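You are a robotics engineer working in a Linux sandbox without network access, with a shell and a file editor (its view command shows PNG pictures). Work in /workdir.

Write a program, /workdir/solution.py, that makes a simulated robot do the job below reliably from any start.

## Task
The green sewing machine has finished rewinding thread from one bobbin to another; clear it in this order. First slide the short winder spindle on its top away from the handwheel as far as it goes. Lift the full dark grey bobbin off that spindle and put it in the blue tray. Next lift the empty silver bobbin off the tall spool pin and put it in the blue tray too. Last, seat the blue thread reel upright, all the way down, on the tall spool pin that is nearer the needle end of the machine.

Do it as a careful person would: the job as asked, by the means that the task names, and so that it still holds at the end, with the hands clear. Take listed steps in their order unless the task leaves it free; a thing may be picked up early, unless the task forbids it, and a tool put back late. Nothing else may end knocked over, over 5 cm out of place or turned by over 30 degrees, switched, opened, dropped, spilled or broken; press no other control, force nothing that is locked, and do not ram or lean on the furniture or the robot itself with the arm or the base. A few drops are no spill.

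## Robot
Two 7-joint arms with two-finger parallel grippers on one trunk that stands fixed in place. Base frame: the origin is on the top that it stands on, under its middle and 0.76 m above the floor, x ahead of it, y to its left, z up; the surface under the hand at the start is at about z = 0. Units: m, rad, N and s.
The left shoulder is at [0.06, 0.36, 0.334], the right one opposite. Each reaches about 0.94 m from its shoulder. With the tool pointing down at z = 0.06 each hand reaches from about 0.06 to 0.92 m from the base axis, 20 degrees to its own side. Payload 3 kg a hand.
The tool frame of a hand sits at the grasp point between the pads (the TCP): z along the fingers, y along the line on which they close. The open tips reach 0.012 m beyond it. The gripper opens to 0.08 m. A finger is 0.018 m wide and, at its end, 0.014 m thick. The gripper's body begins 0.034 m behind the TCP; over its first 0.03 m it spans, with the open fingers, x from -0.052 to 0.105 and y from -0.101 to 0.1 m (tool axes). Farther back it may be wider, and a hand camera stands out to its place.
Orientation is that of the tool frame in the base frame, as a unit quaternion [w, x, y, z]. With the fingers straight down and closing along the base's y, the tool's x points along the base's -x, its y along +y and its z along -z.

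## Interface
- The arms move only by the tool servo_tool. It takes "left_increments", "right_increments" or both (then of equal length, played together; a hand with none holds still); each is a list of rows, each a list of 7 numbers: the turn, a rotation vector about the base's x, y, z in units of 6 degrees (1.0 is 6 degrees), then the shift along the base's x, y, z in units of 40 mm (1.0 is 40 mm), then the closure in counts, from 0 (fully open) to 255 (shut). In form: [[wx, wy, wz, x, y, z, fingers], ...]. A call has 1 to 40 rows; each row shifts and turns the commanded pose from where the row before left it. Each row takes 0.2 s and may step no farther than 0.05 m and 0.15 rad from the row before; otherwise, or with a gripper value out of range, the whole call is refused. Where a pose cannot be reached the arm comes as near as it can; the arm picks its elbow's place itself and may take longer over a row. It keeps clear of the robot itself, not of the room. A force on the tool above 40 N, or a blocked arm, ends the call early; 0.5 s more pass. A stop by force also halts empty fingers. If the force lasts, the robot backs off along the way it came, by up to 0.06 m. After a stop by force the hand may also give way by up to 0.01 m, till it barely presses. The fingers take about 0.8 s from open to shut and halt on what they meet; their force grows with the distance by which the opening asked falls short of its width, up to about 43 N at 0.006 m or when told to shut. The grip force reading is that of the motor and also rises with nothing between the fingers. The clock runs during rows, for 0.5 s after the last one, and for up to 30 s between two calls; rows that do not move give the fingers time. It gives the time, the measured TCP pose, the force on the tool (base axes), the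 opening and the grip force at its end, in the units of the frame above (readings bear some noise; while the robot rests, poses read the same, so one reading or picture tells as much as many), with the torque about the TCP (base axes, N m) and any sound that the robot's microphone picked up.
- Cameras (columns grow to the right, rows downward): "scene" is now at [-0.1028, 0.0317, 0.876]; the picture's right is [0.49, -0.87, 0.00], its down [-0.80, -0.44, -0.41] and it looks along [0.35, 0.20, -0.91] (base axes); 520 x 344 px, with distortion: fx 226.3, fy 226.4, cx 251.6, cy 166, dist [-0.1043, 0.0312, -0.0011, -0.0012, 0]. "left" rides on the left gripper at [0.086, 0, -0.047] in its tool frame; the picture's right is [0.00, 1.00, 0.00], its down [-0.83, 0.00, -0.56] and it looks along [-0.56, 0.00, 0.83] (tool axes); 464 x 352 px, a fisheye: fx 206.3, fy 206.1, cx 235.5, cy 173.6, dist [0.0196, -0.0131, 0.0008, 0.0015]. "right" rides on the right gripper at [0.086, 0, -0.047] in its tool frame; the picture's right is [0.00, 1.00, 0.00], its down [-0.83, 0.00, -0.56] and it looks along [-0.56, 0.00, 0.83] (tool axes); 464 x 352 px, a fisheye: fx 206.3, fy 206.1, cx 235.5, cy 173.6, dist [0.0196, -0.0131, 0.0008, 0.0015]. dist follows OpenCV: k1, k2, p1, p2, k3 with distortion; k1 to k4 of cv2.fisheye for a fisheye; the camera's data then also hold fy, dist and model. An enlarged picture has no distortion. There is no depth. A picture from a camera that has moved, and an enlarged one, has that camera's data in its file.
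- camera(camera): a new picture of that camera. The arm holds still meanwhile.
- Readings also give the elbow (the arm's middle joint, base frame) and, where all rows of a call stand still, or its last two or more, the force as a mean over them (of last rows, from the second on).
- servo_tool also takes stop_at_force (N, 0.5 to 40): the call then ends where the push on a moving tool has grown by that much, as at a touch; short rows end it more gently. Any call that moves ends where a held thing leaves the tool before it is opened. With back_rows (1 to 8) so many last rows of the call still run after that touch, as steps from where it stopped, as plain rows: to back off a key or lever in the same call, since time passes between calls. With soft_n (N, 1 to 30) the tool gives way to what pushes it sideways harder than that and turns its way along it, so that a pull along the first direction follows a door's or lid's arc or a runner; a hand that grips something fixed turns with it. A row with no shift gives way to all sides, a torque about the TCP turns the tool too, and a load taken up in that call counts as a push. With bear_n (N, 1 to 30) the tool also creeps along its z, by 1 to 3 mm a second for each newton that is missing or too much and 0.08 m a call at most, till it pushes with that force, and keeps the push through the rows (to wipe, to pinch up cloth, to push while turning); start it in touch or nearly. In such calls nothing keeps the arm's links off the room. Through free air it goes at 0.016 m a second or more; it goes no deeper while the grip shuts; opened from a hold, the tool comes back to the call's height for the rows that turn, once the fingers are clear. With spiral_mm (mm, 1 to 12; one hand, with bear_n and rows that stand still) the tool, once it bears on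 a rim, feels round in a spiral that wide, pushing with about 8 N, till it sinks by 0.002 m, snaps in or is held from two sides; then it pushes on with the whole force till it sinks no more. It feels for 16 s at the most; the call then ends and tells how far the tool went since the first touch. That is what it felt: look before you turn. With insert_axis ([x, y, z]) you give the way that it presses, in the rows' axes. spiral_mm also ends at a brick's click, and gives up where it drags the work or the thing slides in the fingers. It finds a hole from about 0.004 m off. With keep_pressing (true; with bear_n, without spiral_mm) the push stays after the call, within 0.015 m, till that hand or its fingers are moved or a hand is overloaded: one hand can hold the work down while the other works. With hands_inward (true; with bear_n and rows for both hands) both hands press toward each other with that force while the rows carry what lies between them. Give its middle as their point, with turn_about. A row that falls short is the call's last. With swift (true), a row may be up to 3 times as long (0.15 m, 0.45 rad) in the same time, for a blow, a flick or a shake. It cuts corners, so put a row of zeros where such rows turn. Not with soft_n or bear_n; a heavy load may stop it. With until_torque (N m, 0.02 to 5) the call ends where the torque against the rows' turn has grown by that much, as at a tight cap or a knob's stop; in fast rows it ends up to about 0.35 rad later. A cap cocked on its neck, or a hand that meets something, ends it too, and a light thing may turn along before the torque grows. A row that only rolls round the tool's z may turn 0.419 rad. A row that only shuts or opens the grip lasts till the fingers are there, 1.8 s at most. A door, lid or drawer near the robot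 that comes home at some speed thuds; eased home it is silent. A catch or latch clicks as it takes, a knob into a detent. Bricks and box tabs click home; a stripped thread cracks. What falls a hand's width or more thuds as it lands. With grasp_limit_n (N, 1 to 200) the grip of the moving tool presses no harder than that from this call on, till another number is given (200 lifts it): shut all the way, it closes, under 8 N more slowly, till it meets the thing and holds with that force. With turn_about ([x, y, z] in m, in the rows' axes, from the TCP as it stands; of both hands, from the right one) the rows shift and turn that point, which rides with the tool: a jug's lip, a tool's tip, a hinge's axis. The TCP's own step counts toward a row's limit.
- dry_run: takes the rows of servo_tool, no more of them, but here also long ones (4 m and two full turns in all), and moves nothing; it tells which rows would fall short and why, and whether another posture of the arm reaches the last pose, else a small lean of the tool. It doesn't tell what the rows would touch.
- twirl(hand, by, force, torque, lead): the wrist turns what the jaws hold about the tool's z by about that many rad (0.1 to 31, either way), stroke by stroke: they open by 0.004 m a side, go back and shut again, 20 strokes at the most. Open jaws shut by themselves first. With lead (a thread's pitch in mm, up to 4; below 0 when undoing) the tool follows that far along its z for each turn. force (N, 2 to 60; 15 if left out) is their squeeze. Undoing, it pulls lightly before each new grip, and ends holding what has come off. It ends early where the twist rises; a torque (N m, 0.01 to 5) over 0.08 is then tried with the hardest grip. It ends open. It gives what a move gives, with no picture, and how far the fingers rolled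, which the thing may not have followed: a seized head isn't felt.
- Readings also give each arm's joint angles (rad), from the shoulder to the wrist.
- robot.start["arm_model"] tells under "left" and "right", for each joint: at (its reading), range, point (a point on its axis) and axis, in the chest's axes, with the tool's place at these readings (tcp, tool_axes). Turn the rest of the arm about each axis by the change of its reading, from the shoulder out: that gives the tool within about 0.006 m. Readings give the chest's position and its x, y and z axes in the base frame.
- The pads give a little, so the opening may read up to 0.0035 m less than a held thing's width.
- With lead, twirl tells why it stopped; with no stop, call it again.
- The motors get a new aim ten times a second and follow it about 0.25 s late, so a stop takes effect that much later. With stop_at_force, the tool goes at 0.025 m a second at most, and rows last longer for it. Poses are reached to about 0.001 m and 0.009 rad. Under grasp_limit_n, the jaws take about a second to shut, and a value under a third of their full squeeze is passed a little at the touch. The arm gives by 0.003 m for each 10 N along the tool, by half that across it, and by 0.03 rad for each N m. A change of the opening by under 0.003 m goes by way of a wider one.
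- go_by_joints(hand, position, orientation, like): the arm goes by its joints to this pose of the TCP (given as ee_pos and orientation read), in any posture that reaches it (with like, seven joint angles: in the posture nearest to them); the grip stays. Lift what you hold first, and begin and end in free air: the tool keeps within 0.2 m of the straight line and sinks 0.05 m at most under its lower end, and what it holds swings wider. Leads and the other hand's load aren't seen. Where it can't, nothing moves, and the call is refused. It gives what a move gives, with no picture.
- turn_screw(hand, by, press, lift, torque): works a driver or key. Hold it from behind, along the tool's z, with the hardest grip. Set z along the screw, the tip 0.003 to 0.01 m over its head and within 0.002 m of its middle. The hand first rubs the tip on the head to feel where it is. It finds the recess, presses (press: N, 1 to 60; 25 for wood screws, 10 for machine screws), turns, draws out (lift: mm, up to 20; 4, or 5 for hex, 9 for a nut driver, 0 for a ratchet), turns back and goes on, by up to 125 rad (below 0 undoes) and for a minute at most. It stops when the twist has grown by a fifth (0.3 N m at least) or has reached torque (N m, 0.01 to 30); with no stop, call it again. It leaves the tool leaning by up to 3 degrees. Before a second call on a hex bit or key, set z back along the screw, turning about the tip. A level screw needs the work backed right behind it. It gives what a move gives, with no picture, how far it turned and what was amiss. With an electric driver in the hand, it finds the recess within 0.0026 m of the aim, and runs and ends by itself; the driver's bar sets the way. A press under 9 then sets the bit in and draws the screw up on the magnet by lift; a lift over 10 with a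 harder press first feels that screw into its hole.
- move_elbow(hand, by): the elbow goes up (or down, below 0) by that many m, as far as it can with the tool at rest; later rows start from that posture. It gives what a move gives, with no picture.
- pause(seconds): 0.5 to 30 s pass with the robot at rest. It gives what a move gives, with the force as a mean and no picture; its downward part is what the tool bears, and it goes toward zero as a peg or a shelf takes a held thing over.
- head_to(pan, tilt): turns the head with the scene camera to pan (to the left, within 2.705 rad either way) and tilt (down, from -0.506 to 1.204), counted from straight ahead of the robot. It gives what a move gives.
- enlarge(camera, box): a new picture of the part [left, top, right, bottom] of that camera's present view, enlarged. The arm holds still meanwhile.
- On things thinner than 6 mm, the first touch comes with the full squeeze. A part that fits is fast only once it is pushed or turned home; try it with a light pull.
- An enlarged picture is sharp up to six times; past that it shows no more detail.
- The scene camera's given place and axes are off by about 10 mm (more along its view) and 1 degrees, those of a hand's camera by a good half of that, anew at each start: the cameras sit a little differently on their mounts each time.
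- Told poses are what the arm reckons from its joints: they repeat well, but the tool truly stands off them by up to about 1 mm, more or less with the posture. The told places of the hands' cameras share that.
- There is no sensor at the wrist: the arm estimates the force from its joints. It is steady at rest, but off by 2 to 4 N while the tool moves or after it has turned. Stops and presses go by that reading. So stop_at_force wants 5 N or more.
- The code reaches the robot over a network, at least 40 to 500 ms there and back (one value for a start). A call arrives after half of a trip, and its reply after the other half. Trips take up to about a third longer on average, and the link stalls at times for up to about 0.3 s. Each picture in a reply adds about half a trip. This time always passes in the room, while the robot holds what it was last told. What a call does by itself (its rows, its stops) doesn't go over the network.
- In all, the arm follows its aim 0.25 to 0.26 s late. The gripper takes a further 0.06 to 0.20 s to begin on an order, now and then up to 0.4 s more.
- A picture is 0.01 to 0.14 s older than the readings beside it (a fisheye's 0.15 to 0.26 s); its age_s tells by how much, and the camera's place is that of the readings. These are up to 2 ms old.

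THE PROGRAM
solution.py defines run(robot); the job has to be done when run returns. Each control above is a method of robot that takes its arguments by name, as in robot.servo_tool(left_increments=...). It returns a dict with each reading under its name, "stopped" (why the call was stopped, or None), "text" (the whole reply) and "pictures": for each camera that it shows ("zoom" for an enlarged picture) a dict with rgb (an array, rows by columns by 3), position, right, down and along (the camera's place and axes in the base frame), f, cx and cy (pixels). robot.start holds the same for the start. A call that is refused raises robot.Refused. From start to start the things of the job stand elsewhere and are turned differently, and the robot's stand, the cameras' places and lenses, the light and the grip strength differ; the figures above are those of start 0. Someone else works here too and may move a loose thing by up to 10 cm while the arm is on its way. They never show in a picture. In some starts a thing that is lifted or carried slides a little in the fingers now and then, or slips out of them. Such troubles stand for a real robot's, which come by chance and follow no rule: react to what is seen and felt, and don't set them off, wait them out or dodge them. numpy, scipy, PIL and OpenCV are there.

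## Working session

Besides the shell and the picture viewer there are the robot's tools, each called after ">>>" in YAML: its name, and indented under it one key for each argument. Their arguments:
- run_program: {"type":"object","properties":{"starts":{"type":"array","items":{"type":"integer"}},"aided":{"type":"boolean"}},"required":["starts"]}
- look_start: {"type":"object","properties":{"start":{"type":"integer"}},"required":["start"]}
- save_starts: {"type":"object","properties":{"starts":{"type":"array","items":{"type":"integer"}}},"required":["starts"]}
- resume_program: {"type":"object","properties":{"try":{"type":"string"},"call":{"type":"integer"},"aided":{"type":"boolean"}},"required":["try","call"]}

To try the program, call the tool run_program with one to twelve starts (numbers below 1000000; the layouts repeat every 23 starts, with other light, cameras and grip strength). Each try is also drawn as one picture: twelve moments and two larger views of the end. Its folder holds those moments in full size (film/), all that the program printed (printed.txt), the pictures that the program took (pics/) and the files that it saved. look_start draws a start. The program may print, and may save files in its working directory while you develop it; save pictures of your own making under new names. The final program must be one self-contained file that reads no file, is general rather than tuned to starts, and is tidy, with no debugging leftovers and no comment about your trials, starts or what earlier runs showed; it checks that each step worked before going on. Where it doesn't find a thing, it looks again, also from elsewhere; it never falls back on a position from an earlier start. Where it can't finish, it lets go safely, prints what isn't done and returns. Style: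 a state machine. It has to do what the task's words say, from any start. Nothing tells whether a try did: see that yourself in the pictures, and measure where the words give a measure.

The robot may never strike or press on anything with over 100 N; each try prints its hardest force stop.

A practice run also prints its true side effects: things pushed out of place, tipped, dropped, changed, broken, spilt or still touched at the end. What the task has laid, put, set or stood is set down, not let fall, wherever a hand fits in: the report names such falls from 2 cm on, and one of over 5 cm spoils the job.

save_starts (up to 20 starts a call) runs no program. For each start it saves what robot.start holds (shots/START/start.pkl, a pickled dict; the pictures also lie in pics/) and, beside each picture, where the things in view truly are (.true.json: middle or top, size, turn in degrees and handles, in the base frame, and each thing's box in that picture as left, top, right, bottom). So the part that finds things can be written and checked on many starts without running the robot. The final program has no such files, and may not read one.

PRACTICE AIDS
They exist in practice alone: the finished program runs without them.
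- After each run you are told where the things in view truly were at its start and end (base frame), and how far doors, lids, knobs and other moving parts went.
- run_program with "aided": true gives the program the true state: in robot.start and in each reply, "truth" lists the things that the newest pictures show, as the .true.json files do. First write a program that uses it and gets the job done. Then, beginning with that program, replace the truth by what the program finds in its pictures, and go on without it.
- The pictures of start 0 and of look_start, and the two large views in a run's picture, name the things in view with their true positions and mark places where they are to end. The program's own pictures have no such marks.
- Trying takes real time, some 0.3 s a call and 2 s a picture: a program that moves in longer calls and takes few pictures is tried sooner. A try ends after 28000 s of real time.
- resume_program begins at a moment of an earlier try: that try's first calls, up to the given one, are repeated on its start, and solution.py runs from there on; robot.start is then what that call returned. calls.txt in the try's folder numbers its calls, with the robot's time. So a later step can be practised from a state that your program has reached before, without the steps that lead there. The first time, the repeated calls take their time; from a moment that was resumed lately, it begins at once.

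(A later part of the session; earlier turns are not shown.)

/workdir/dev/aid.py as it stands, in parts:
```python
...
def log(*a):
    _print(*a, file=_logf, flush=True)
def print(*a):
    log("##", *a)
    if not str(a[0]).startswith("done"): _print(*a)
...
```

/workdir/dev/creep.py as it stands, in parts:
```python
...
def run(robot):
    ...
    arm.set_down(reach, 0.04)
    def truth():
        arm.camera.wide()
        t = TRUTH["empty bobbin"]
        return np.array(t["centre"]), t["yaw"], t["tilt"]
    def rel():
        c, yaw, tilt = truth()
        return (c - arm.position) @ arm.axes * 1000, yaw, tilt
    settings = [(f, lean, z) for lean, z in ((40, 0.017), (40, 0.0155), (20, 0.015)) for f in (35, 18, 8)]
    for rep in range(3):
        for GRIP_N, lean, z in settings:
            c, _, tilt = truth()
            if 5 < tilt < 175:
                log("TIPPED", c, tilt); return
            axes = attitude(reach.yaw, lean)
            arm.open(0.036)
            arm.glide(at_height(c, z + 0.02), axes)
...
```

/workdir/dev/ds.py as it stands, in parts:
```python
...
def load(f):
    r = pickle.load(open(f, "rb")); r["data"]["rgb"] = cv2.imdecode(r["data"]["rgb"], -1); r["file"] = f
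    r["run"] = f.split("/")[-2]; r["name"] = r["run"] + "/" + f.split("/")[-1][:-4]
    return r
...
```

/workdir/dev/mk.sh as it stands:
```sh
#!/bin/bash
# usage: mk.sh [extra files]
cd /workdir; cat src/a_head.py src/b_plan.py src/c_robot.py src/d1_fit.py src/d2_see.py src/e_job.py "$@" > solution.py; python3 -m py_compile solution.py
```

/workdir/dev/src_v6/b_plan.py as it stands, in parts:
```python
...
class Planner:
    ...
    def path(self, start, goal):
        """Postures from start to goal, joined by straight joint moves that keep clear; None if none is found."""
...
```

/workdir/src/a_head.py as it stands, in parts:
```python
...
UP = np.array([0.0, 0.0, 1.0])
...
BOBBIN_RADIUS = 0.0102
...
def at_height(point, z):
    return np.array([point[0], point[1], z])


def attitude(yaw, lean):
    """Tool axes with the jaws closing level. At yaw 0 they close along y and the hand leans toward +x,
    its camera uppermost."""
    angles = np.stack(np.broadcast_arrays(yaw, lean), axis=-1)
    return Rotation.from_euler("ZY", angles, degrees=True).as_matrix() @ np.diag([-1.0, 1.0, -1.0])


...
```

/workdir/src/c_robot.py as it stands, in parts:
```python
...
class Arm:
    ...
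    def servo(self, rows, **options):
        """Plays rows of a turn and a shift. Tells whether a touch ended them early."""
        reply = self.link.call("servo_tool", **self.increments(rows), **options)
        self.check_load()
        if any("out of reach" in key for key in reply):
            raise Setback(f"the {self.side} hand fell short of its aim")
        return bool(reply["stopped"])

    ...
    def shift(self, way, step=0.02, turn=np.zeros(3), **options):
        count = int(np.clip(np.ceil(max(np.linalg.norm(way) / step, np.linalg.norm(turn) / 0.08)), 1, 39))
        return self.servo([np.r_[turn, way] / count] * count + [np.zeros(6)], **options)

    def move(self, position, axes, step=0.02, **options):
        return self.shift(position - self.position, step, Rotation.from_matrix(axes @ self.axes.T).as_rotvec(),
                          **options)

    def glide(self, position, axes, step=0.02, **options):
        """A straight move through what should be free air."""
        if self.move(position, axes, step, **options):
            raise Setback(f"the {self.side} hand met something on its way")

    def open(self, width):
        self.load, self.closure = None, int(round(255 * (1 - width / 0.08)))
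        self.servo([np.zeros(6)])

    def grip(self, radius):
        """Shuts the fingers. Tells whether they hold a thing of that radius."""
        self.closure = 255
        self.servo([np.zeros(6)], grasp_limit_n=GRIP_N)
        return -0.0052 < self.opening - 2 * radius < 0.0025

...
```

```bash
cd /workdir; cat > dev/t_w.py <<'E'
import glob,re,pickle,os,sys
for d in sorted(glob.glob('/workdir/runs/'+sys.argv[1])):
    if not os.path.exists(d+'/log.txt'): continue
    t=open(d+'/log.txt').read()
    if 'INJECT' in t and 'bobbin' in t[t.index('INJECT'):][:30]: continue
    ws=[]
    for f in sorted(glob.glob(d+'/p*_look_into_tray.pkl')+glob.glob(d+'/p*_stow_bobbin.pkl')):
        r=pickle.load(open(f,'rb'))
        if r['hand'] and r['hand'][3] and 'dist' in r['data']: ws.append(round(r['hand'][2]*1e4))
    print(os.path.basename(d)[9:], re.findall(r'stow_bobbin w0.0(\d+)',t), ws, re.findall(r'0\.0[12]\d*\] F \[[^\]]*\] w 0.0(1[6-9]\d) stopped touch',t), end=' | ')
E
python dev/t_w.py '03[2348]*'
```

```text
46 ['196', '193'] [196, 190, 193, 193] ['193'] | 47 ['195', '194'] [195, 195, 194, 194] ['195', '194'] | 48 ['194', '19'] [193, 193, 192, 192] ['193', '192'] | 49 ['194', '192'] [194, 194, 192, 192] ['194', '192'] | 50 ['194', '192'] [194, 194, 192, 192] ['194', '192'] | 51 ['192', '192'] [192, 190, 191, 191] ['191'] | 52 ['196', '194'] [196, 196, 194, 194] ['196', '194'] | 53 ['197', '194'] [197, 197, 194, 194] ['197', '194'] | 54 ['195', '191'] [195, 195, 191, 191] ['195', '191'] | 55 ['194', '194'] [194, 194, 194, 194] ['194', '194'] | 56 ['193', '193'] [193, 193, 193, 193] ['193', '193'] | 57 ['196', '192'] [196, 196, 192, 192] ['196', '192'] | 58 ['196', '192'] [196, 196, 192, 192] ['196', '192'] | 59 ['195', '191'] [195, 195, 191, 191] ['195', '191'] |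 60 ['197', '193'] [183, 183, 193, 191] ['183', '191'] | 61 ['191', '191'] [191, 191, 191, 191] ['191', '191', '191', '191'] | 62 ['195', '192'] [192, 192, 192, 192] ['192', '192'] | 63 ['194', '193'] [194, 194, 193, 193] ['194', '193'] | 64 ['196', '194'] [196, 196, 194, 194] ['196', '194'] | 65 ['195', '193'] [195, 195, 193, 193] ['195', '193'] | 66 ['197', '194'] [197, 197, 194, 194] ['197', '194'] | 67 ['196', '193'] [196, 196, 193, 193] ['196', '193'] | 68 ['192', '192'] [192, 192, 192, 192] ['192', '192'] | 101 ['194', '193'] [193, 193, 191, 191] ['194', '187'] | 202 ['196', '194'] [196, 196, 192, 192] ['196', '192'] | 303 ['195', '192'] [195, 189, 189] ['183'] | 404 ['194', '194'] [194, 194, 194, 194] ['194', '194'] | 505 ['195', '192'] [195, 195, 192, 192] ['195', '192'] | 606 ['197', '194'] [197, 197, 194, 194] ['197', '194'] | 68 ['196', '192'] [196, 196, 192, 192] ['196', '192'] | 707 ['192', '192'] [189, 189, 192, 180] ['189'] | 
```

```bash
cd /workdir; python - <<'E'
s=open('dev/creep.py').read()
a=s.index("    settings = ")
s=s[:a]+'''    settings = [(f, off) for f in (35, 12) for off in (0, 22.5)]
    rng = np.random.default_rng(); lean, z = 40, 0.017
    for rep in range(7):
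        for GRIP_N, off in rng.permutation(settings).tolist():
            c, yaw, tilt = truth()
            if 5 < tilt < 175:
                log("TIPPED", c, tilt); return
            axes = attitude(reach.yaw + (yaw + off - reach.yaw + 22.5) % 45 - 22.5, lean)
            arm.glide(at_height(c, z + 0.02), axes)
            arm.glide(at_height(c, z + 0.003), axes)
            arm.move(at_height(c, z), axes, 0.003, stop_at_force=10)
            ok = arm.grip(BOBBIN_RADIUS); w0 = arm.opening
            a = (c - arm.position) @ arm.axes * 1000, yaw, tilt
            arm.shift(0.04 * UP, 0.005, stop_at_force=15)
            rows = [np.r_[0, 0, 0.03, -0.01, 0.008, 0.012]] * 5 + [np.r_[0, 0, -0.03, 0.01, -0.008, -0.012]] * 5
            if arm.opening > 0.01: arm.servo(rows * 4)
            d = rel()
            log(f"CREEP F{GRIP_N} off{off} n{rep} w {w0:.4f} {arm.opening:.4f}", "carry:", np.round(d[0] - a[0]), round(d[1] - a[1]), d[2])
            if arm.opening > 0.01:
                arm.move(at_height(reach.place, z + 0.012), axes)
                arm.shift(-0.015 * UP, 0.002, stop_at_force=6)
            arm.open(0.036)
            arm.shift(0.02 * UP)
'''
open('dev/creep2.py','w').write(s)
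E
dev/mk.sh dev/aid.py dev/creep2.py
```

```text
(no output)
```

>>> run_program:
  starts: [51,303,46,707,3,60]
  aided: true

```text
start 51: the program crashed; ended at 71 s after 42 calls; force stops 0; side effects: none; picture: runs/045_start51/film.png
truly, at the start (base frame, m): bobbin middle [0.362, 0.129, 0.287], turned 0.0 degrees; blue bobbin tray top [0.23, -0.03, 0.003], turned 85.0 degrees; empty bobbin middle [0.39, 0.302, 0.285], turned 0.0 degrees; thread reel middle [0.252, 0.097, 0.028], turned -129.0 degrees; green sewing machine left spool pin top [0.39, 0.302, 0.279], turned -90.0 degrees; green sewing machine handwheel middle [0.37, 0.087, 0.218], turned to -0.0 degrees (shut 0.0, open 360.0); green sewing machine carry grip middle [0.368, 0.238, 0.28], turned to -0.0 degrees (shut 0.0, open 90.0); green sewing machine take-up lever middle [0.315, 0.408, 0.246], slid to 0.0 (shut 0.0, open 0.04); green sewing machine stitch length slider middle [0.314, 0.179, 0.223], slid to 0.022 (shut 0.0, open 0.033); green sewing machine tension dial middle [0.315, 0.333, 0.228], turned to 60.0 degrees (shut 0.0, open 180.0); green sewing machine plug middle [0.578, -0.08, 0.1], turned -90.0 degrees
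truly, at the end (base frame, m): bobbin middle [0.362, 0.129, 0.287], turned 0.0 degrees; blue bobbin tray top [0.23, -0.03, 0.003], turned 85.0 degrees; empty bobbin middle [0.528, 0.075, 0.006], turned -108.0 degrees; thread reel middle [0.252, 0.097, 0.028], turned -129.0 degrees; green sewing machine left spool pin top [0.39, 0.302, 0.279], turned -90.0 degrees; green sewing machine handwheel middle [0.37, 0.087, 0.218], turned to -0.0 degrees (shut 0.0, open 360.0); green sewing machine stitch length slider middle [0.314, 0.179, 0.223], slid to 0.022 (shut 0.0, open 0.033); green sewing machine plug middle [0.578, -0.08, 0.1], turned -90.0 degrees; green sewing machine reverse lever middle [0.309, 0.118, 0.102], slid to -0.0 (shut 0.0, open 0.012); green sewing machine stitch dial middle [0.31, 0.174, 0.135], turned to 0.0 degrees (shut 0.0, open 250.0); green machine cord middle [0.467, -0.05, 0.015]; green sewing machine power switch middle [0.337, 0.086, 0.032], slid to 0.0 (shut 0.0, open 0.008); green sewing machine carry grip middle [0.368, 0.237, 0.28], turned to -0.0 degrees (shut 0.0, open 90.0); green sewing machine middle [0.367, 0.285, 0.172], turned -90.0 degrees; iron plug middle [0.578, -0.22, 0.1], turned -90.0 degrees; bobbin tray middle [0.23, -0.03, 0.011], turned 85.0 degrees
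truly, parts that move: green sewing machine handwheel turns from 0 (shut) to 360 (open) degrees: -0 at the start, -0 to -0 on the way, -0 at the end; green sewing machine carry grip turns from 0 (shut) to 90 (open) degrees: -0 at the start, -0 to -0 on the way, -0 at the end; green sewing machine take-up lever slides from 0 (shut) to 40 (open) mm: 0 at the start, 0 to 0.1 on the way, 0.1 at the end; green sewing machine stitch length slider slides from 0 (shut) to 33 (open) mm: 22 at the start, 22 to 22 on the way, 22 at the end; green sewing machine tension dial turns from 0 (shut) to 180 (open) degrees: 60 at the start, 60 to 60 on the way, 60 at the end; green sewing machine presser foot lever turns from 0 (shut) to 70 (open) degrees: 70 at the start, 69.9 to 70 on the way, 69.9 at the end; green sewing machine stitch dial turns from 0 (shut) to 250 (open) degrees: 0 at the start, 0 to 0 on the way, 0 at the end; green sewing machine bobbin cover slides from 0 (shut) to 27 (open) mm: 0 at the start, 0 to 0 on the way, 0 at the end
Traceback (most recent call last):
  File "solution.py", line 1833, in run
    reach = job.must_approach(arm, planner.reaches(arm.joints, choices(spots, ALL_YAWS, [40]), 0.07))
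  File "solution.py", line 1245, in must_approach
    reach = self.approach(arm, reaches)
  File "solution.py", line 1788, in f
    res = inner(self, *a, **k)
  File "solution.py", line 1239, in approach
    if self.go_to_posture(arm, reach.entry) and arm.can_shift(reach.place - arm.position):
       ~~~~~~~~~~~~~~~~~~^^^^^^^^^^^^^^^^^^
  File "solution.py", line 1811, in _gtp2
    ok = _gtp(self, arm, goal)
  File "solution.py", line 1219, in go_to_posture
    if arm.travel(path[0]):
       ~~~~~~~~~~^^^^^^^^^
  File "solution.py", line 679, in travel
    self.check_load()
    ~~~~~~~~~~~~~~~^^
  File "solution.py", line 620, in check_load
    raise Setback(f"the {load.name} is no longer between the fingers")
<run_path>.Setback: the empty bobbin is no longer between the fingers

start 303: the program crashed; ended at 632 s after 316 calls; force stops 1, the hardest at 40 N; side effects: none; picture: runs/045_start303/film.png
truly, at the start (base frame, m): bobbin middle [0.362, 0.179, 0.287], turned 0.0 degrees; blue bobbin tray top [0.23, 0.02, 0.003], turned 85.0 degrees; empty bobbin middle [0.39, 0.352, 0.285], turned 0.0 degrees; thread reel middle [0.356, 0.073, 0.028], turned -147.0 degrees; green sewing machine left spool pin top [0.39, 0.352, 0.279], turned -90.0 degrees; green sewing machine carry grip middle [0.368, 0.288, 0.28], turned to -0.0 degrees (shut 0.0, open 90.0); green sewing machine tension dial middle [0.315, 0.383, 0.228], turned to 60.0 degrees (shut 0.0, open 180.0); green sewing machine run button middle [0.318, 0.383, 0.203], slid to -0.0 (shut 0.0, open 0.003); green sewing machine handwheel middle [0.37, 0.137, 0.218], turned to -0.0 degrees (shut 0.0, open 360.0); green sewing machine stitch length slider middle [0.314, 0.229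, 0.223], slid to 0.022 (shut 0.0, open 0.033); green sewing machine middle [0.367, 0.336, 0.172], turned -90.0 degrees
truly, at the end (base frame, m): bobbin middle [0.363, 0.184, 0.287], turned 0.0 degrees; blue bobbin tray top [0.23, 0.02, 0.003], turned 85.0 degrees; empty bobbin middle [0.316, 0.099, 0.006], turned 34.0 degrees; thread reel middle [0.356, 0.073, 0.028], turned -147.0 degrees; green sewing machine left spool pin top [0.39, 0.357, 0.279], turned -90.0 degrees; green sewing machine power switch middle [0.338, 0.14, 0.032], slid to 0.0 (shut 0.0, open 0.008); bobbin tray middle [0.23, 0.02, 0.011], turned 85.0 degrees; green sewing machine reverse lever middle [0.31, 0.173, 0.102], slid to -0.0 (shut 0.0, open 0.012); bobbin middle [0.215, -0.005, 0.01], turned 0.0 degrees; green machine cord middle [0.468, 0.003, 0.015]; green sewing machine stitch dial middle [0.311, 0.229, 0.135], turned to 0.0 degrees (shut 0.0, open 250.0); green sewing machine handwheel middle [0.371, 0.142, 0.218], turned to 0.0 degrees (shut 0.0, open 360.0); green sewing machine stitch length slider middle [0.315, 0.234, 0.223], slid to 0.022 (shut 0.0, open 0.033); green sewing machine middle [0.367, 0.34, 0.172], turned -90.0 degrees; green sewing machine plug middle [0.578, -0.03, 0.1], turned -90.0 degrees; cotton cloth middle [0.304, -0.236, 0.017], its own corners [[0.191, -0.353, 0.017], [0.407, -0.352, 0.017], [0.408, -0.132, 0.017], [0.192, -0.133, 0.017]], 100% lying open
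truly, parts that move: green sewing machine carry grip turns from 0 (shut) to 90 (open) degrees: -0 at the start, -0 to -0 on the way, -0 at the end; green sewing machine tension dial turns from 0 (shut) to 180 (open) degrees: 60 at the start, 60 to 60 on the way, 60 at the end; green sewing machine run button slides from 0 (shut) to 3 (open) mm: -0 at the start, -0 to -0 on the way, -0 at the end; green sewing machine handwheel turns from 0 (shut) to 360 (open) degrees: -0 at the start, -0 to -0 on the way, 0 at the end; green sewing machine stitch length slider slides from 0 (shut) to 33 (open) mm: 22 at the start, 22 to 22 on the way, 22 at the end; green sewing machine presser foot slides from 0 (shut) to 7 (open) mm: 7 at the start, 7 to 7 on the way, 7 at the end; green sewing machine stitch dial turns from 0 (shut) to 250 (open) degrees: 0 at the start, 0 to 0 on the way, 0 at the end; green sewing machine reverse lever slides from 0 (shut) to 12 (open) mm: -0 at the start, -0 to -0 on the way, -0 at the end
Traceback (most recent call last):
  File "solution.py", line 1850, in run
    arm.glide(at_height(c, z + 0.02), axes)
    ~~~~~~~~~^^^^^^^^^^^^^^^^^^^^^^^^^^^^^^
  File "solution.py", line 633, in glide
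    raise Setback(f"the {self.side} hand met something on its way")
<run_path>.Setback: the left hand met something on its way

start 46: the program ran to its end; ended at 678 s after 380 calls; force stops 0; side effects: none; picture: runs/045_start46/film.png
truly, at the start (base frame, m): bobbin middle [0.362, 0.179, 0.287], turned 0.0 degrees; blue bobbin tray top [0.23, 0.02, 0.003], turned 85.0 degrees; empty bobbin middle [0.39, 0.352, 0.285], turned 0.0 degrees; thread reel middle [-0.037, 0.205, 0.028], turned 20.0 degrees; green sewing machine left spool pin top [0.39, 0.352, 0.279], turned -90.0 degrees; green sewing machine carry grip middle [0.368, 0.288, 0.28], turned to -0.0 degrees (shut 0.0, open 90.0); green sewing machine handwheel middle [0.37, 0.137, 0.218], turned to -0.0 degrees (shut 0.0, open 360.0); green sewing machine tension dial middle [0.315, 0.383, 0.228], turned to 60.0 degrees (shut 0.0, open 180.0); green sewing machine stitch length slider middle [0.314, 0.229, 0.223], slid to 0.022 (shut 0.0, open 0.033)
truly, at the end (base frame, m): bobbin middle [0.363, 0.179, 0.287], turned 0.0 degrees; blue bobbin tray top [0.224, 0.021, 0.003], turned 84.0 degrees; empty bobbin middle [0.342, -0.02, 0.006], turned 31.0 degrees; thread reel middle [-0.037, 0.205, 0.028], turned 20.0 degrees; green sewing machine left spool pin top [0.39, 0.352, 0.279], turned -90.0 degrees; bobbin tray middle [0.224, 0.021, 0.011], turned 84.0 degrees; green machine cord middle [0.468, 0.0, 0.015]; bobbin middle [0.21, -0.004, 0.01], turned -1.0 degrees; green sewing machine power switch middle [0.338, 0.136, 0.032], slid to 0.0 (shut 0.0, open 0.008); green sewing machine reverse lever middle [0.31, 0.168, 0.102], slid to -0.0 (shut 0.0, open 0.012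); cotton cloth middle [0.304, -0.236, 0.017], its own corners [[0.191, -0.353, 0.017], [0.407, -0.352, 0.017], [0.408, -0.132, 0.017], [0.192, -0.133, 0.017]], 100% lying open; pressing board middle [0.3, -0.24, 0.008], turned 0.0 degrees; green sewing machine plug middle [0.578, -0.03, 0.1], turned -90.0 degrees; green sewing machine handwheel middle [0.371, 0.137, 0.218], turned to -23.3 degrees (shut 0.0, open 360.0); green sewing machine stitch dial middle [0.311, 0.224, 0.135], turned to 0.0 degrees (shut 0.0, open 250.0); iron plug middle [0.578, -0.17, 0.1], turned -90.0 degrees
truly, parts that move: green sewing machine carry grip turns from 0 (shut) to 90 (open) degrees: -0 at the start, -0 to -0 on the way, -0 at the end; green sewing machine handwheel turns from 0 (shut) to 360 (open) degrees: -0 at the start, -23.3 to -0 on the way, -23.3 at the end; green sewing machine tension dial turns from 0 (shut) to 180 (open) degrees: 60 at the start, 60 to 60 on the way, 60 at the end; green sewing machine stitch length slider slides from 0 (shut) to 33 (open) mm: 22 at the start, 22 to 22 on the way, 22 at the end; green sewing machine stitch dial turns from 0 (shut) to 250 (open) degrees: 0 at the start, 0 to 0 on the way, 0 at the end; green sewing machine reverse lever slides from 0 (shut) to 12 (open) mm: -0 at the start, -0 to -0 on the way, -0 at the end; green sewing machine bobbin cover slides from 0 (shut) to 27 (open) mm: 0 at the start, 0 to 0 on the way, 0 at the end; green sewing machine bobbin winder slides from 0 (shut) to 11 (open) mm: 11 at the start, 11 to 11 on the way, 11 at the end

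start 707: the program ran to its end; ended at 691 s after 382 calls; force stops 1, the hardest at 40 N; side effects: none; picture: runs/045_start707/film.png
truly, at the start (base frame, m): bobbin middle [0.312, 0.229, 0.287], turned 0.0 degrees; blue bobbin tray top [0.18, 0.07, 0.003], turned 85.0 degrees; empty bobbin middle [0.34, 0.402, 0.285], turned 0.0 degrees; thread reel middle [0.061, 0.221, 0.028], turned 172.0 degrees; green sewing machine left spool pin top [0.34, 0.402, 0.279], turned -90.0 degrees; green sewing machine carry grip middle [0.318, 0.338, 0.28], turned to -0.0 degrees (shut 0.0, open 90.0); green sewing machine tension dial middle [0.265, 0.433, 0.228], turned to 60.0 degrees (shut 0.0, open 180.0); green sewing machine stitch length slider middle [0.264, 0.279, 0.223], slid to 0.022 (shut 0.0, open 0.033); green sewing machine handwheel middle [0.32, 0.187, 0.218], turned to -0.0 degrees (shut 0.0, open 360.0); green sewing machine middle [0.317, 0.386, 0.172], turned -90.0 degrees
truly, at the end (base frame, m): bobbin middle [0.312, 0.229, 0.287], turned 0.0 degrees; blue bobbin tray top [0.18, 0.07, 0.003], turned 85.0 degrees; empty bobbin middle [0.32, 0.08, 0.006], turned 12.0 degrees; thread reel middle [0.061, 0.221, 0.028], turned 172.0 degrees; green sewing machine left spool pin top [0.34, 0.402, 0.279], turned -90.0 degrees; green machine cord middle [0.417, 0.05, 0.015]; green sewing machine power switch middle [0.287, 0.186, 0.032], slid to 0.0 (shut 0.0, open 0.008); bobbin tray middle [0.18, 0.07, 0.011], turned 85.0 degrees; bobbin middle [0.165, 0.045, 0.01], turned 0.0 degrees; green sewing machine reverse lever middle [0.259, 0.218, 0.102], slid to -0.0 (shut 0.0, open 0.012); green sewing machine handwheel middle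 [0.32, 0.187, 0.218], turned to -0.0 degrees (shut 0.0, open 360.0); green sewing machine plug middle [0.528, 0.02, 0.1], turned -90.0 degrees; green sewing machine stitch dial middle [0.26, 0.274, 0.135], turned to 0.0 degrees (shut 0.0, open 250.0); cotton cloth middle [0.254, -0.186, 0.017], its own corners [[0.141, -0.303, 0.017], [0.357, -0.302, 0.017], [0.358, -0.082, 0.017], [0.142, -0.083, 0.017]], 100% lying open; green sewing machine stitch length slider middle [0.264, 0.279, 0.223], slid to 0.022 (shut 0.0, open 0.033); pressing board middle [0.25, -0.19, 0.008], turned 0.0 degrees
truly, parts that move: green sewing machine carry grip turns from 0 (shut) to 90 (open) degrees: -0 at the start, -0 to -0 on the way, -0 at the end; green sewing machine tension dial turns from 0 (shut) to 180 (open) degrees: 60 at the start, 60 to 60 on the way, 60 at the end; green sewing machine stitch length slider slides from 0 (shut) to 33 (open) mm: 22 at the start, 22 to 22 on the way, 22 at the end; green sewing machine handwheel turns from 0 (shut) to 360 (open) degrees: -0 at the start, -0 to -0 on the way, -0 at the end; green sewing machine presser foot slides from 0 (shut) to 7 (open) mm: 7 at the start, 7 to 7 on the way, 7 at the end; green sewing machine stitch dial turns from 0 (shut) to 250 (open) degrees: 0 at the start, 0 to 0 on the way, 0 at the end; green sewing machine reverse lever slides from 0 (shut) to 12 (open) mm: -0 at the start, -0 to -0 on the way, -0 at the end; green sewing machine bobbin cover slides from 0 (shut) to 27 (open) mm: 0 at the start, 0 to 0 on the way, 0 at the end

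start 3: the program ran to its end; ended at 268 s after 141 calls; force stops 0; side effects: bobbin bare tipped; picture: runs/045_start3/film.png
truly, at the start (base frame, m): bobbin middle [0.312, 0.229, 0.287], turned 0.0 degrees; blue bobbin tray top [0.18, 0.07, 0.003], turned 85.0 degrees; empty bobbin middle [0.34, 0.402, 0.285], turned 0.0 degrees; thread reel middle [0.017, 0.162, 0.028], turned -81.0 degrees; green sewing machine left spool pin top [0.34, 0.402, 0.279], turned -90.0 degrees; green sewing machine carry grip middle [0.318, 0.338, 0.28], turned to -0.0 degrees (shut 0.0, open 90.0); green sewing machine handwheel middle [0.32, 0.187, 0.218], turned to -0.0 degrees (shut 0.0, open 360.0); green sewing machine tension dial middle [0.265, 0.433, 0.228], turned to 60.0 degrees (shut 0.0, open 180.0); green sewing machine stitch length slider middle [0.264, 0.279, 0.223], slid to 0.022 (shut 0.0, open 0.033); green sewing machine run button middle [0.268, 0.433, 0.203], slid to -0.0 (shut 0.0, open 0.003)
truly, at the end (base frame, m): bobbin middle [0.312, 0.229, 0.287], turned 0.0 degrees; blue bobbin tray top [0.18, 0.07, 0.003], turned 85.0 degrees; empty bobbin middle [0.336, 0.025, 0.009], turned -135.0 degrees; thread reel middle [0.017, 0.162, 0.028], turned -81.0 degrees; green sewing machine left spool pin top [0.34, 0.402, 0.279], turned -90.0 degrees; green machine cord middle [0.417, 0.05, 0.015]; green sewing machine power switch middle [0.287, 0.186, 0.032], slid to 0.0 (shut 0.0, open 0.008); green sewing machine reverse lever middle [0.259, 0.218, 0.102], slid to -0.0 (shut 0.0, open 0.012); bobbin tray middle [0.18, 0.07, 0.011], turned 85.0 degrees; bobbin middle [0.165, 0.045, 0.01], turned 0.0 degrees; green sewing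 machine handwheel middle [0.32, 0.187, 0.218], turned to -0.0 degrees (shut 0.0, open 360.0); green sewing machine plug middle [0.528, 0.02, 0.1], turned -90.0 degrees; green sewing machine stitch dial middle [0.26, 0.274, 0.135], turned to 0.0 degrees (shut 0.0, open 250.0); green sewing machine stitch length slider middle [0.264, 0.279, 0.223], slid to 0.022 (shut 0.0, open 0.033); green sewing machine middle [0.317, 0.385, 0.172], turned -90.0 degrees; cotton cloth middle [0.254, -0.186, 0.017], its own corners [[0.141, -0.303, 0.017], [0.357, -0.302, 0.017], [0.358, -0.082, 0.017], [0.142, -0.083, 0.017]], 100% lying open
truly, parts that move: green sewing machine carry grip turns from 0 (shut) to 90 (open) degrees: -0 at the start, -0 to -0 on the way, -0 at the end; green sewing machine handwheel turns from 0 (shut) to 360 (open) degrees: -0 at the start, -0 to -0 on the way, -0 at the end; green sewing machine tension dial turns from 0 (shut) to 180 (open) degrees: 60 at the start, 60 to 60 on the way, 60 at the end; green sewing machine stitch length slider slides from 0 (shut) to 33 (open) mm: 22 at the start, 22 to 22 on the way, 22 at the end; green sewing machine run button slides from 0 (shut) to 3 (open) mm: -0 at the start, -0 to -0 on the way, -0 at the end; green sewing machine presser foot slides from 0 (shut) to 7 (open) mm: 7 at the start, 7 to 7 on the way, 7 at the end; green sewing machine stitch dial turns from 0 (shut) to 250 (open) degrees: 0 at the start, 0 to 0 on the way, 0 at the end; green sewing machine reverse lever slides from 0 (shut) to 12 (open) mm: -0 at the start, -0 to -0 on the way, -0 at the end

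start 60: the program crashed; ended at 218 s after 114 calls; force stops 1, the hardest at 40 N; side effects: bobbin bare tipped; picture: runs/045_start60/film.png
truly, at the start (base frame, m): bobbin middle [0.362, 0.129, 0.287], turned 0.0 degrees; blue bobbin tray top [0.23, -0.03, 0.003], turned 85.0 degrees; empty bobbin middle [0.39, 0.302, 0.285], turned 0.0 degrees; thread reel middle [0.207, 0.231, 0.028], turned 150.0 degrees; green sewing machine left spool pin top [0.39, 0.302, 0.279], turned -90.0 degrees; green sewing machine carry grip middle [0.368, 0.238, 0.28], turned to -0.0 degrees (shut 0.0, open 90.0); green sewing machine handwheel middle [0.37, 0.087, 0.218], turned to -0.0 degrees (shut 0.0, open 360.0); green sewing machine stitch length slider middle [0.314, 0.179, 0.223], slid to 0.022 (shut 0.0, open 0.033); green sewing machine tension dial middle [0.315, 0.333, 0.228], turned to 60.0 degrees (shut 0.0, open 180.0)
truly, at the end (base frame, m): blue bobbin tray top [0.23, -0.03, 0.003], turned 85.0 degrees; empty bobbin middle [0.255, 0.119, 0.006], turned -32.0 degrees; thread reel middle [0.207, 0.231, 0.028], turned 150.0 degrees; green sewing machine left spool pin top [0.39, 0.302, 0.279], turned -90.0 degrees; green sewing machine reverse lever middle [0.31, 0.118, 0.102], slid to -0.0 (shut 0.0, open 0.012); green sewing machine stitch dial middle [0.311, 0.174, 0.135], turned to 0.0 degrees (shut 0.0, open 250.0); bobbin tray middle [0.23, -0.03, 0.011], turned 85.0 degrees; bobbin middle [0.215, -0.055, 0.01], turned 0.0 degrees; green sewing machine middle [0.367, 0.286, 0.172], turned -90.0 degrees; green sewing machine handwheel middle [0.371, 0.088, 0.218], turned to 0.0 degrees (shut 0.0, open 360.0); green machine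 cord middle [0.467, -0.05, 0.015]; green sewing machine bobbin cover middle [0.324, 0.392, 0.074], slid to 0.0 (shut 0.0, open 0.027); green sewing machine feed dog middle [0.352, 0.392, 0.074], slid to 0.0 (shut -0.003, open 0.003); green sewing machine tension dial middle [0.316, 0.333, 0.228], turned to 60.0 degrees (shut 0.0, open 180.0); green sewing machine carry grip middle [0.369, 0.238, 0.28], turned to -0.0 degrees (shut 0.0, open 90.0); green sewing machine presser foot middle [0.36, 0.394, 0.111], slid to 0.007 (shut 0.0, open 0.007)
truly, parts that move: green sewing machine carry grip turns from 0 (shut) to 90 (open) degrees: -0 at the start, -0 to -0 on the way, -0 at the end; green sewing machine handwheel turns from 0 (shut) to 360 (open) degrees: -0 at the start, -0 to -0 on the way, 0 at the end; green sewing machine stitch length slider slides from 0 (shut) to 33 (open) mm: 22 at the start, 22 to 22 on the way, 22 at the end; green sewing machine tension dial turns from 0 (shut) to 180 (open) degrees: 60 at the start, 60 to 60 on the way, 60 at the end; green sewing machine presser foot lever turns from 0 (shut) to 70 (open) degrees: 70 at the start, 70 to 70 on the way, 70 at the end; green sewing machine stitch dial turns from 0 (shut) to 250 (open) degrees: 0 at the start, 0 to 0 on the way, 0 at the end; green sewing machine presser foot slides from 0 (shut) to 7 (open) mm: 7 at the start, 7 to 7 on the way, 7 at the end; green sewing machine reverse lever slides from 0 (shut) to 12 (open) mm: -0 at the start, -0 to -0 on the way, -0 at the end
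Traceback (most recent call last):
  File "solution.py", line 1851, in run
    arm.glide(at_height(c, z + 0.003), axes)
    ~~~~~~~~~^^^^^^^^^^^^^^^^^^^^^^^^^^^^^^^
  File "solution.py", line 633, in glide
    raise Setback(f"the {self.side} hand met something on its way")
<run_path>.Setback: the left hand met something on its way
```

```bash
cd /workdir; for s in 51 303 46 707 3 60; do echo == $s; grep "CREEP\|TIPPED" runs/045_start$s/log.txt | sed 's/CREEP //' | sort -s -k1,2 | awk '{k=$1" "$2; if (k!=p) printf "\n%s: ", k; p=k; $1="";$2="";$4=""; gsub("carry:",""); gsub("0.0",""); printf "%s;", $0}' | tr -s ' '; echo; grep "left the tool\|passed its limit" runs/045_start$s/log.txt | cut -c1-170; done
```

```text
== 51

    go_by_joints t 70.8 at [0.4397, 0.0157, 0.2276] F [1.3, 1.6, 1.9] w 0.0 stopped stopped (left hand): the held thing left the tool; the commanded pose is now the measu
== 303

F12.0 off0.0: n0 198 198 [-0. -1. 0.] 1 3; n1 198 198 [-0. -1. 0.] 1 1; n2 198 198 [ 0. -1. -0.] 0 1; n3 198 192 [-0. -0. -0.] 14 1; n4 198 198 [-0. 1. 1.] ;
F12.0 off22.5: n0 186 186 [-1. -0. 2.] 0 5; n1 186 186 [ 0. -0. 0.] ; n2 186 186 [-1. -0. 1.] 0 3; n3 186 186 [ 0. -1. 0.] ; n4 186 186 [-1. -0. 0.] 0 1; n5 186 186 [-1. 0. 2.] 0 1;
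F35.0 off0.0: n0 192 192 [-0. -1. -0.] ; n1 192 192 [-0. 0. 0.] 0 1; n2 192 180 [-1. 0. -1.] 25 8; n3 192 192 [-0. -1. -0.] ; n4 192 180 [-2. 1. -2.] -18 10;
F35.0 off22.5: n0 183 180 [ 0. -0. -0.] 0 5; n1 183 183 [-0. -0. 1.] 0 2; n2 183 183 [ 0. -0. 1.] ; n3 183 180 [-0. -0. 0.] 0 4; n4 183 180 [-0. -0. 1.] 0 4; n5 183 [-26. 93. 74.] 37 0;
    servo_tool t 626.2 at [0.3101, 0.0016, 0.0911] F [-0.9, 0.3, -1.2] w 0.0 stopped stopped in row 35 (left hand): the held thing left the tool; the commanded pose is no
    servo_tool t 631.5 at [0.3151, 0.0636, 0.063] F [-0.5, 0.0, -1.1] w 0.036 stopped stopped in row 7 (left hand): the force on the tool passed its limit at 40 N (the re
== 46

F12.0 off0.0: n0 197 197 [0. 1. 0.] ; n1 197 190 [-0. 0. 0.] 16 3; n2 197 190 [0. 1. 0.] -15 0; n3 197 197 [-0. -1. -0.] ; n4 197 197 [-0. -0. -0.] ; n5 197 197 [-0. 0. 1.] 1 0; n6 197 190 [ 0. -1. -1.] -15 4;
F12.0 off22.5: n0 186 186 [-1. -0. 2.] 0 1; n1 185 185 [ 0. -0. -0.] 0 5; n2 186 186 [ 1. -0. -0.] ; n3 186 186 [-1. -1. 0.] 0 1; n4 185 185 [-0. 0. 0.] 0 1; n5 185 185 [-1. 0. 0.] 0 4; n6 186 186 [-0. 0. -0.] 0 1;
F35.0 off0.0: n0 193 179 [-3. 0. -0.] 25 9; n1 193 193 [0. 0. 0.] 43 2; n2 193 193 [0. 0. 1.] 1 2; n3 193 193 [ 0. 1. -1.] 0 1; n4 193 193 [ 0. -1. 0.] ; n5 193 193 [-0. 0. 0.] 0 1; n6 193 190 [ 0. 0. -0.] 37 5;
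F35.0 off22.5: n0 182 [-2. -3. 73.] -38 0; n1 182 182 [-1. -0. -0.] ; n2 181 181 [0. 0. 0.] 0 4; n3 182 182 [-4. -0. 3.] ; n4 182 181 [ 0. -0. -1.] 0 1; n5 182 179 [-0. -1. 1.] 0 5; n6 182 179 [ 0. 0. -0.] 0 6;
    servo_tool t 91.8 at [0.325, -0.0057, 0.0748] F [-1.1, 1.6, -0.5] w 0.0 stopped stopped in row 30 (left hand): the held thing left the tool; the commanded pose is now
== 707

F12.0 off0.0: n0 198 189 [-0. -0. 1.] -17 2; n1 198 198 [ 0. -0. -0.] ; n2 198 192 [-0. 0. 0.] 14 1; n3 198 198 [ 0. -0. -0.] ; n4 198 192 [ 0. 0. -0.] 15 3; n5 198 195 [-1. 0. -0.] 12 0; n6 198 192 [ 1. -1. 0.] -14 0;
F12.0 off22.5: n0 186 186 [-2. -0. 2.] 0 1; n1 186 186 [-0. -0. 0.] ; n2 186 186 [-1. 0. 3.] 0 1; n3 186 186 [-1. 0. 2.] ; n4 186 186 [-2. 1. 1.] 0 1; n5 186 186 [-0. -0. -1.] ; n6 186 186 [ 0. -0. -1.] 0 1;
F35.0 off0.0: n0 192 192 [-0. 0. -0.] ; n1 192 192 [0. 0. 0.] -41 2; n2 192 186 [-1. 2. 0.] 6 10; n3 192 192 [-0. 1. -0.] 0 1; n4 192 189 [-0. 1. -1.] 35 16; n5 192 186 [-2. -0. -1.] 9 10; n6 192 189 [ 0. 1. -1.] 36 15;
F35.0 off22.5: n0 183 183 [ 1. -0. -0.] ; n1 183 183 [ 0. 0. -0.] 0 1; n2 183 183 [-1. 0. 2.] 0 3; n3 183 180 [-1. -0. -0.] 0 3; n4 183 177 [-1. 0. 1.] 0 5; n5 183 183 [-1. 0. 2.] ; n6 183 180 [-0. 0. 0.] 0 4;
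    servo_tool t 320.2 at [0.3198, 0.0784, 0.0304] F [0.3, -1.3, 5.8] w 0.0024 stopped stopped in row 5 (left hand): the force on the tool passed its limit at 40 N (the r
== 3

F12.0 off0.0: n0 198 193 [-0. -2. 0.] -2 9; n1 198 191 [ 0. 0. -0.] -14 180;
F12.0 off22.5: n0 186 184 [-1. -1. 1.] 0 179; n1 186 186 [0. 0. 1.] 0 180;
F35.0 off0.0: n0 192 052 [-100. -4. -33.] 141 179; n1 192 180 [ 0. 1. -1.] -24 171;
F35.0 off22.5: n0 182 182 [-1. 0. 2.] 0 2; n1 182 [-61. -1. -6.] -203 70;
TIPPED [0.336: 25 90;
== 60

F12.0 off0.0: n0 197 187 [ 1. -0. 0.] 24 2;
F12.0 off22.5: n0 187 187 [-1. 1. -0.] -1 1;
F35.0 off0.0: n0 193 193 [1. 1. 1.] ; n1 193 [-22. 77. 34.] 32 180;
F35.0 off22.5: n0 183 174 [-1. 2. 1.] 0 16;
    servo_tool t 211.0 at [0.1808, 0.1397, 0.0567] F [0.0, 0.4, -0.2] w 0.0 stopped stopped in row 40 (left hand): the held thing left the tool; the commanded pose is now
    servo_tool t 217.5 at [0.2534, 0.1164, 0.03] F [-1.4, -1.2, 2.2] w 0.0357 stopped stopped in row 2 (left hand): the force on the tool passed its limit at 40 N (the re
```

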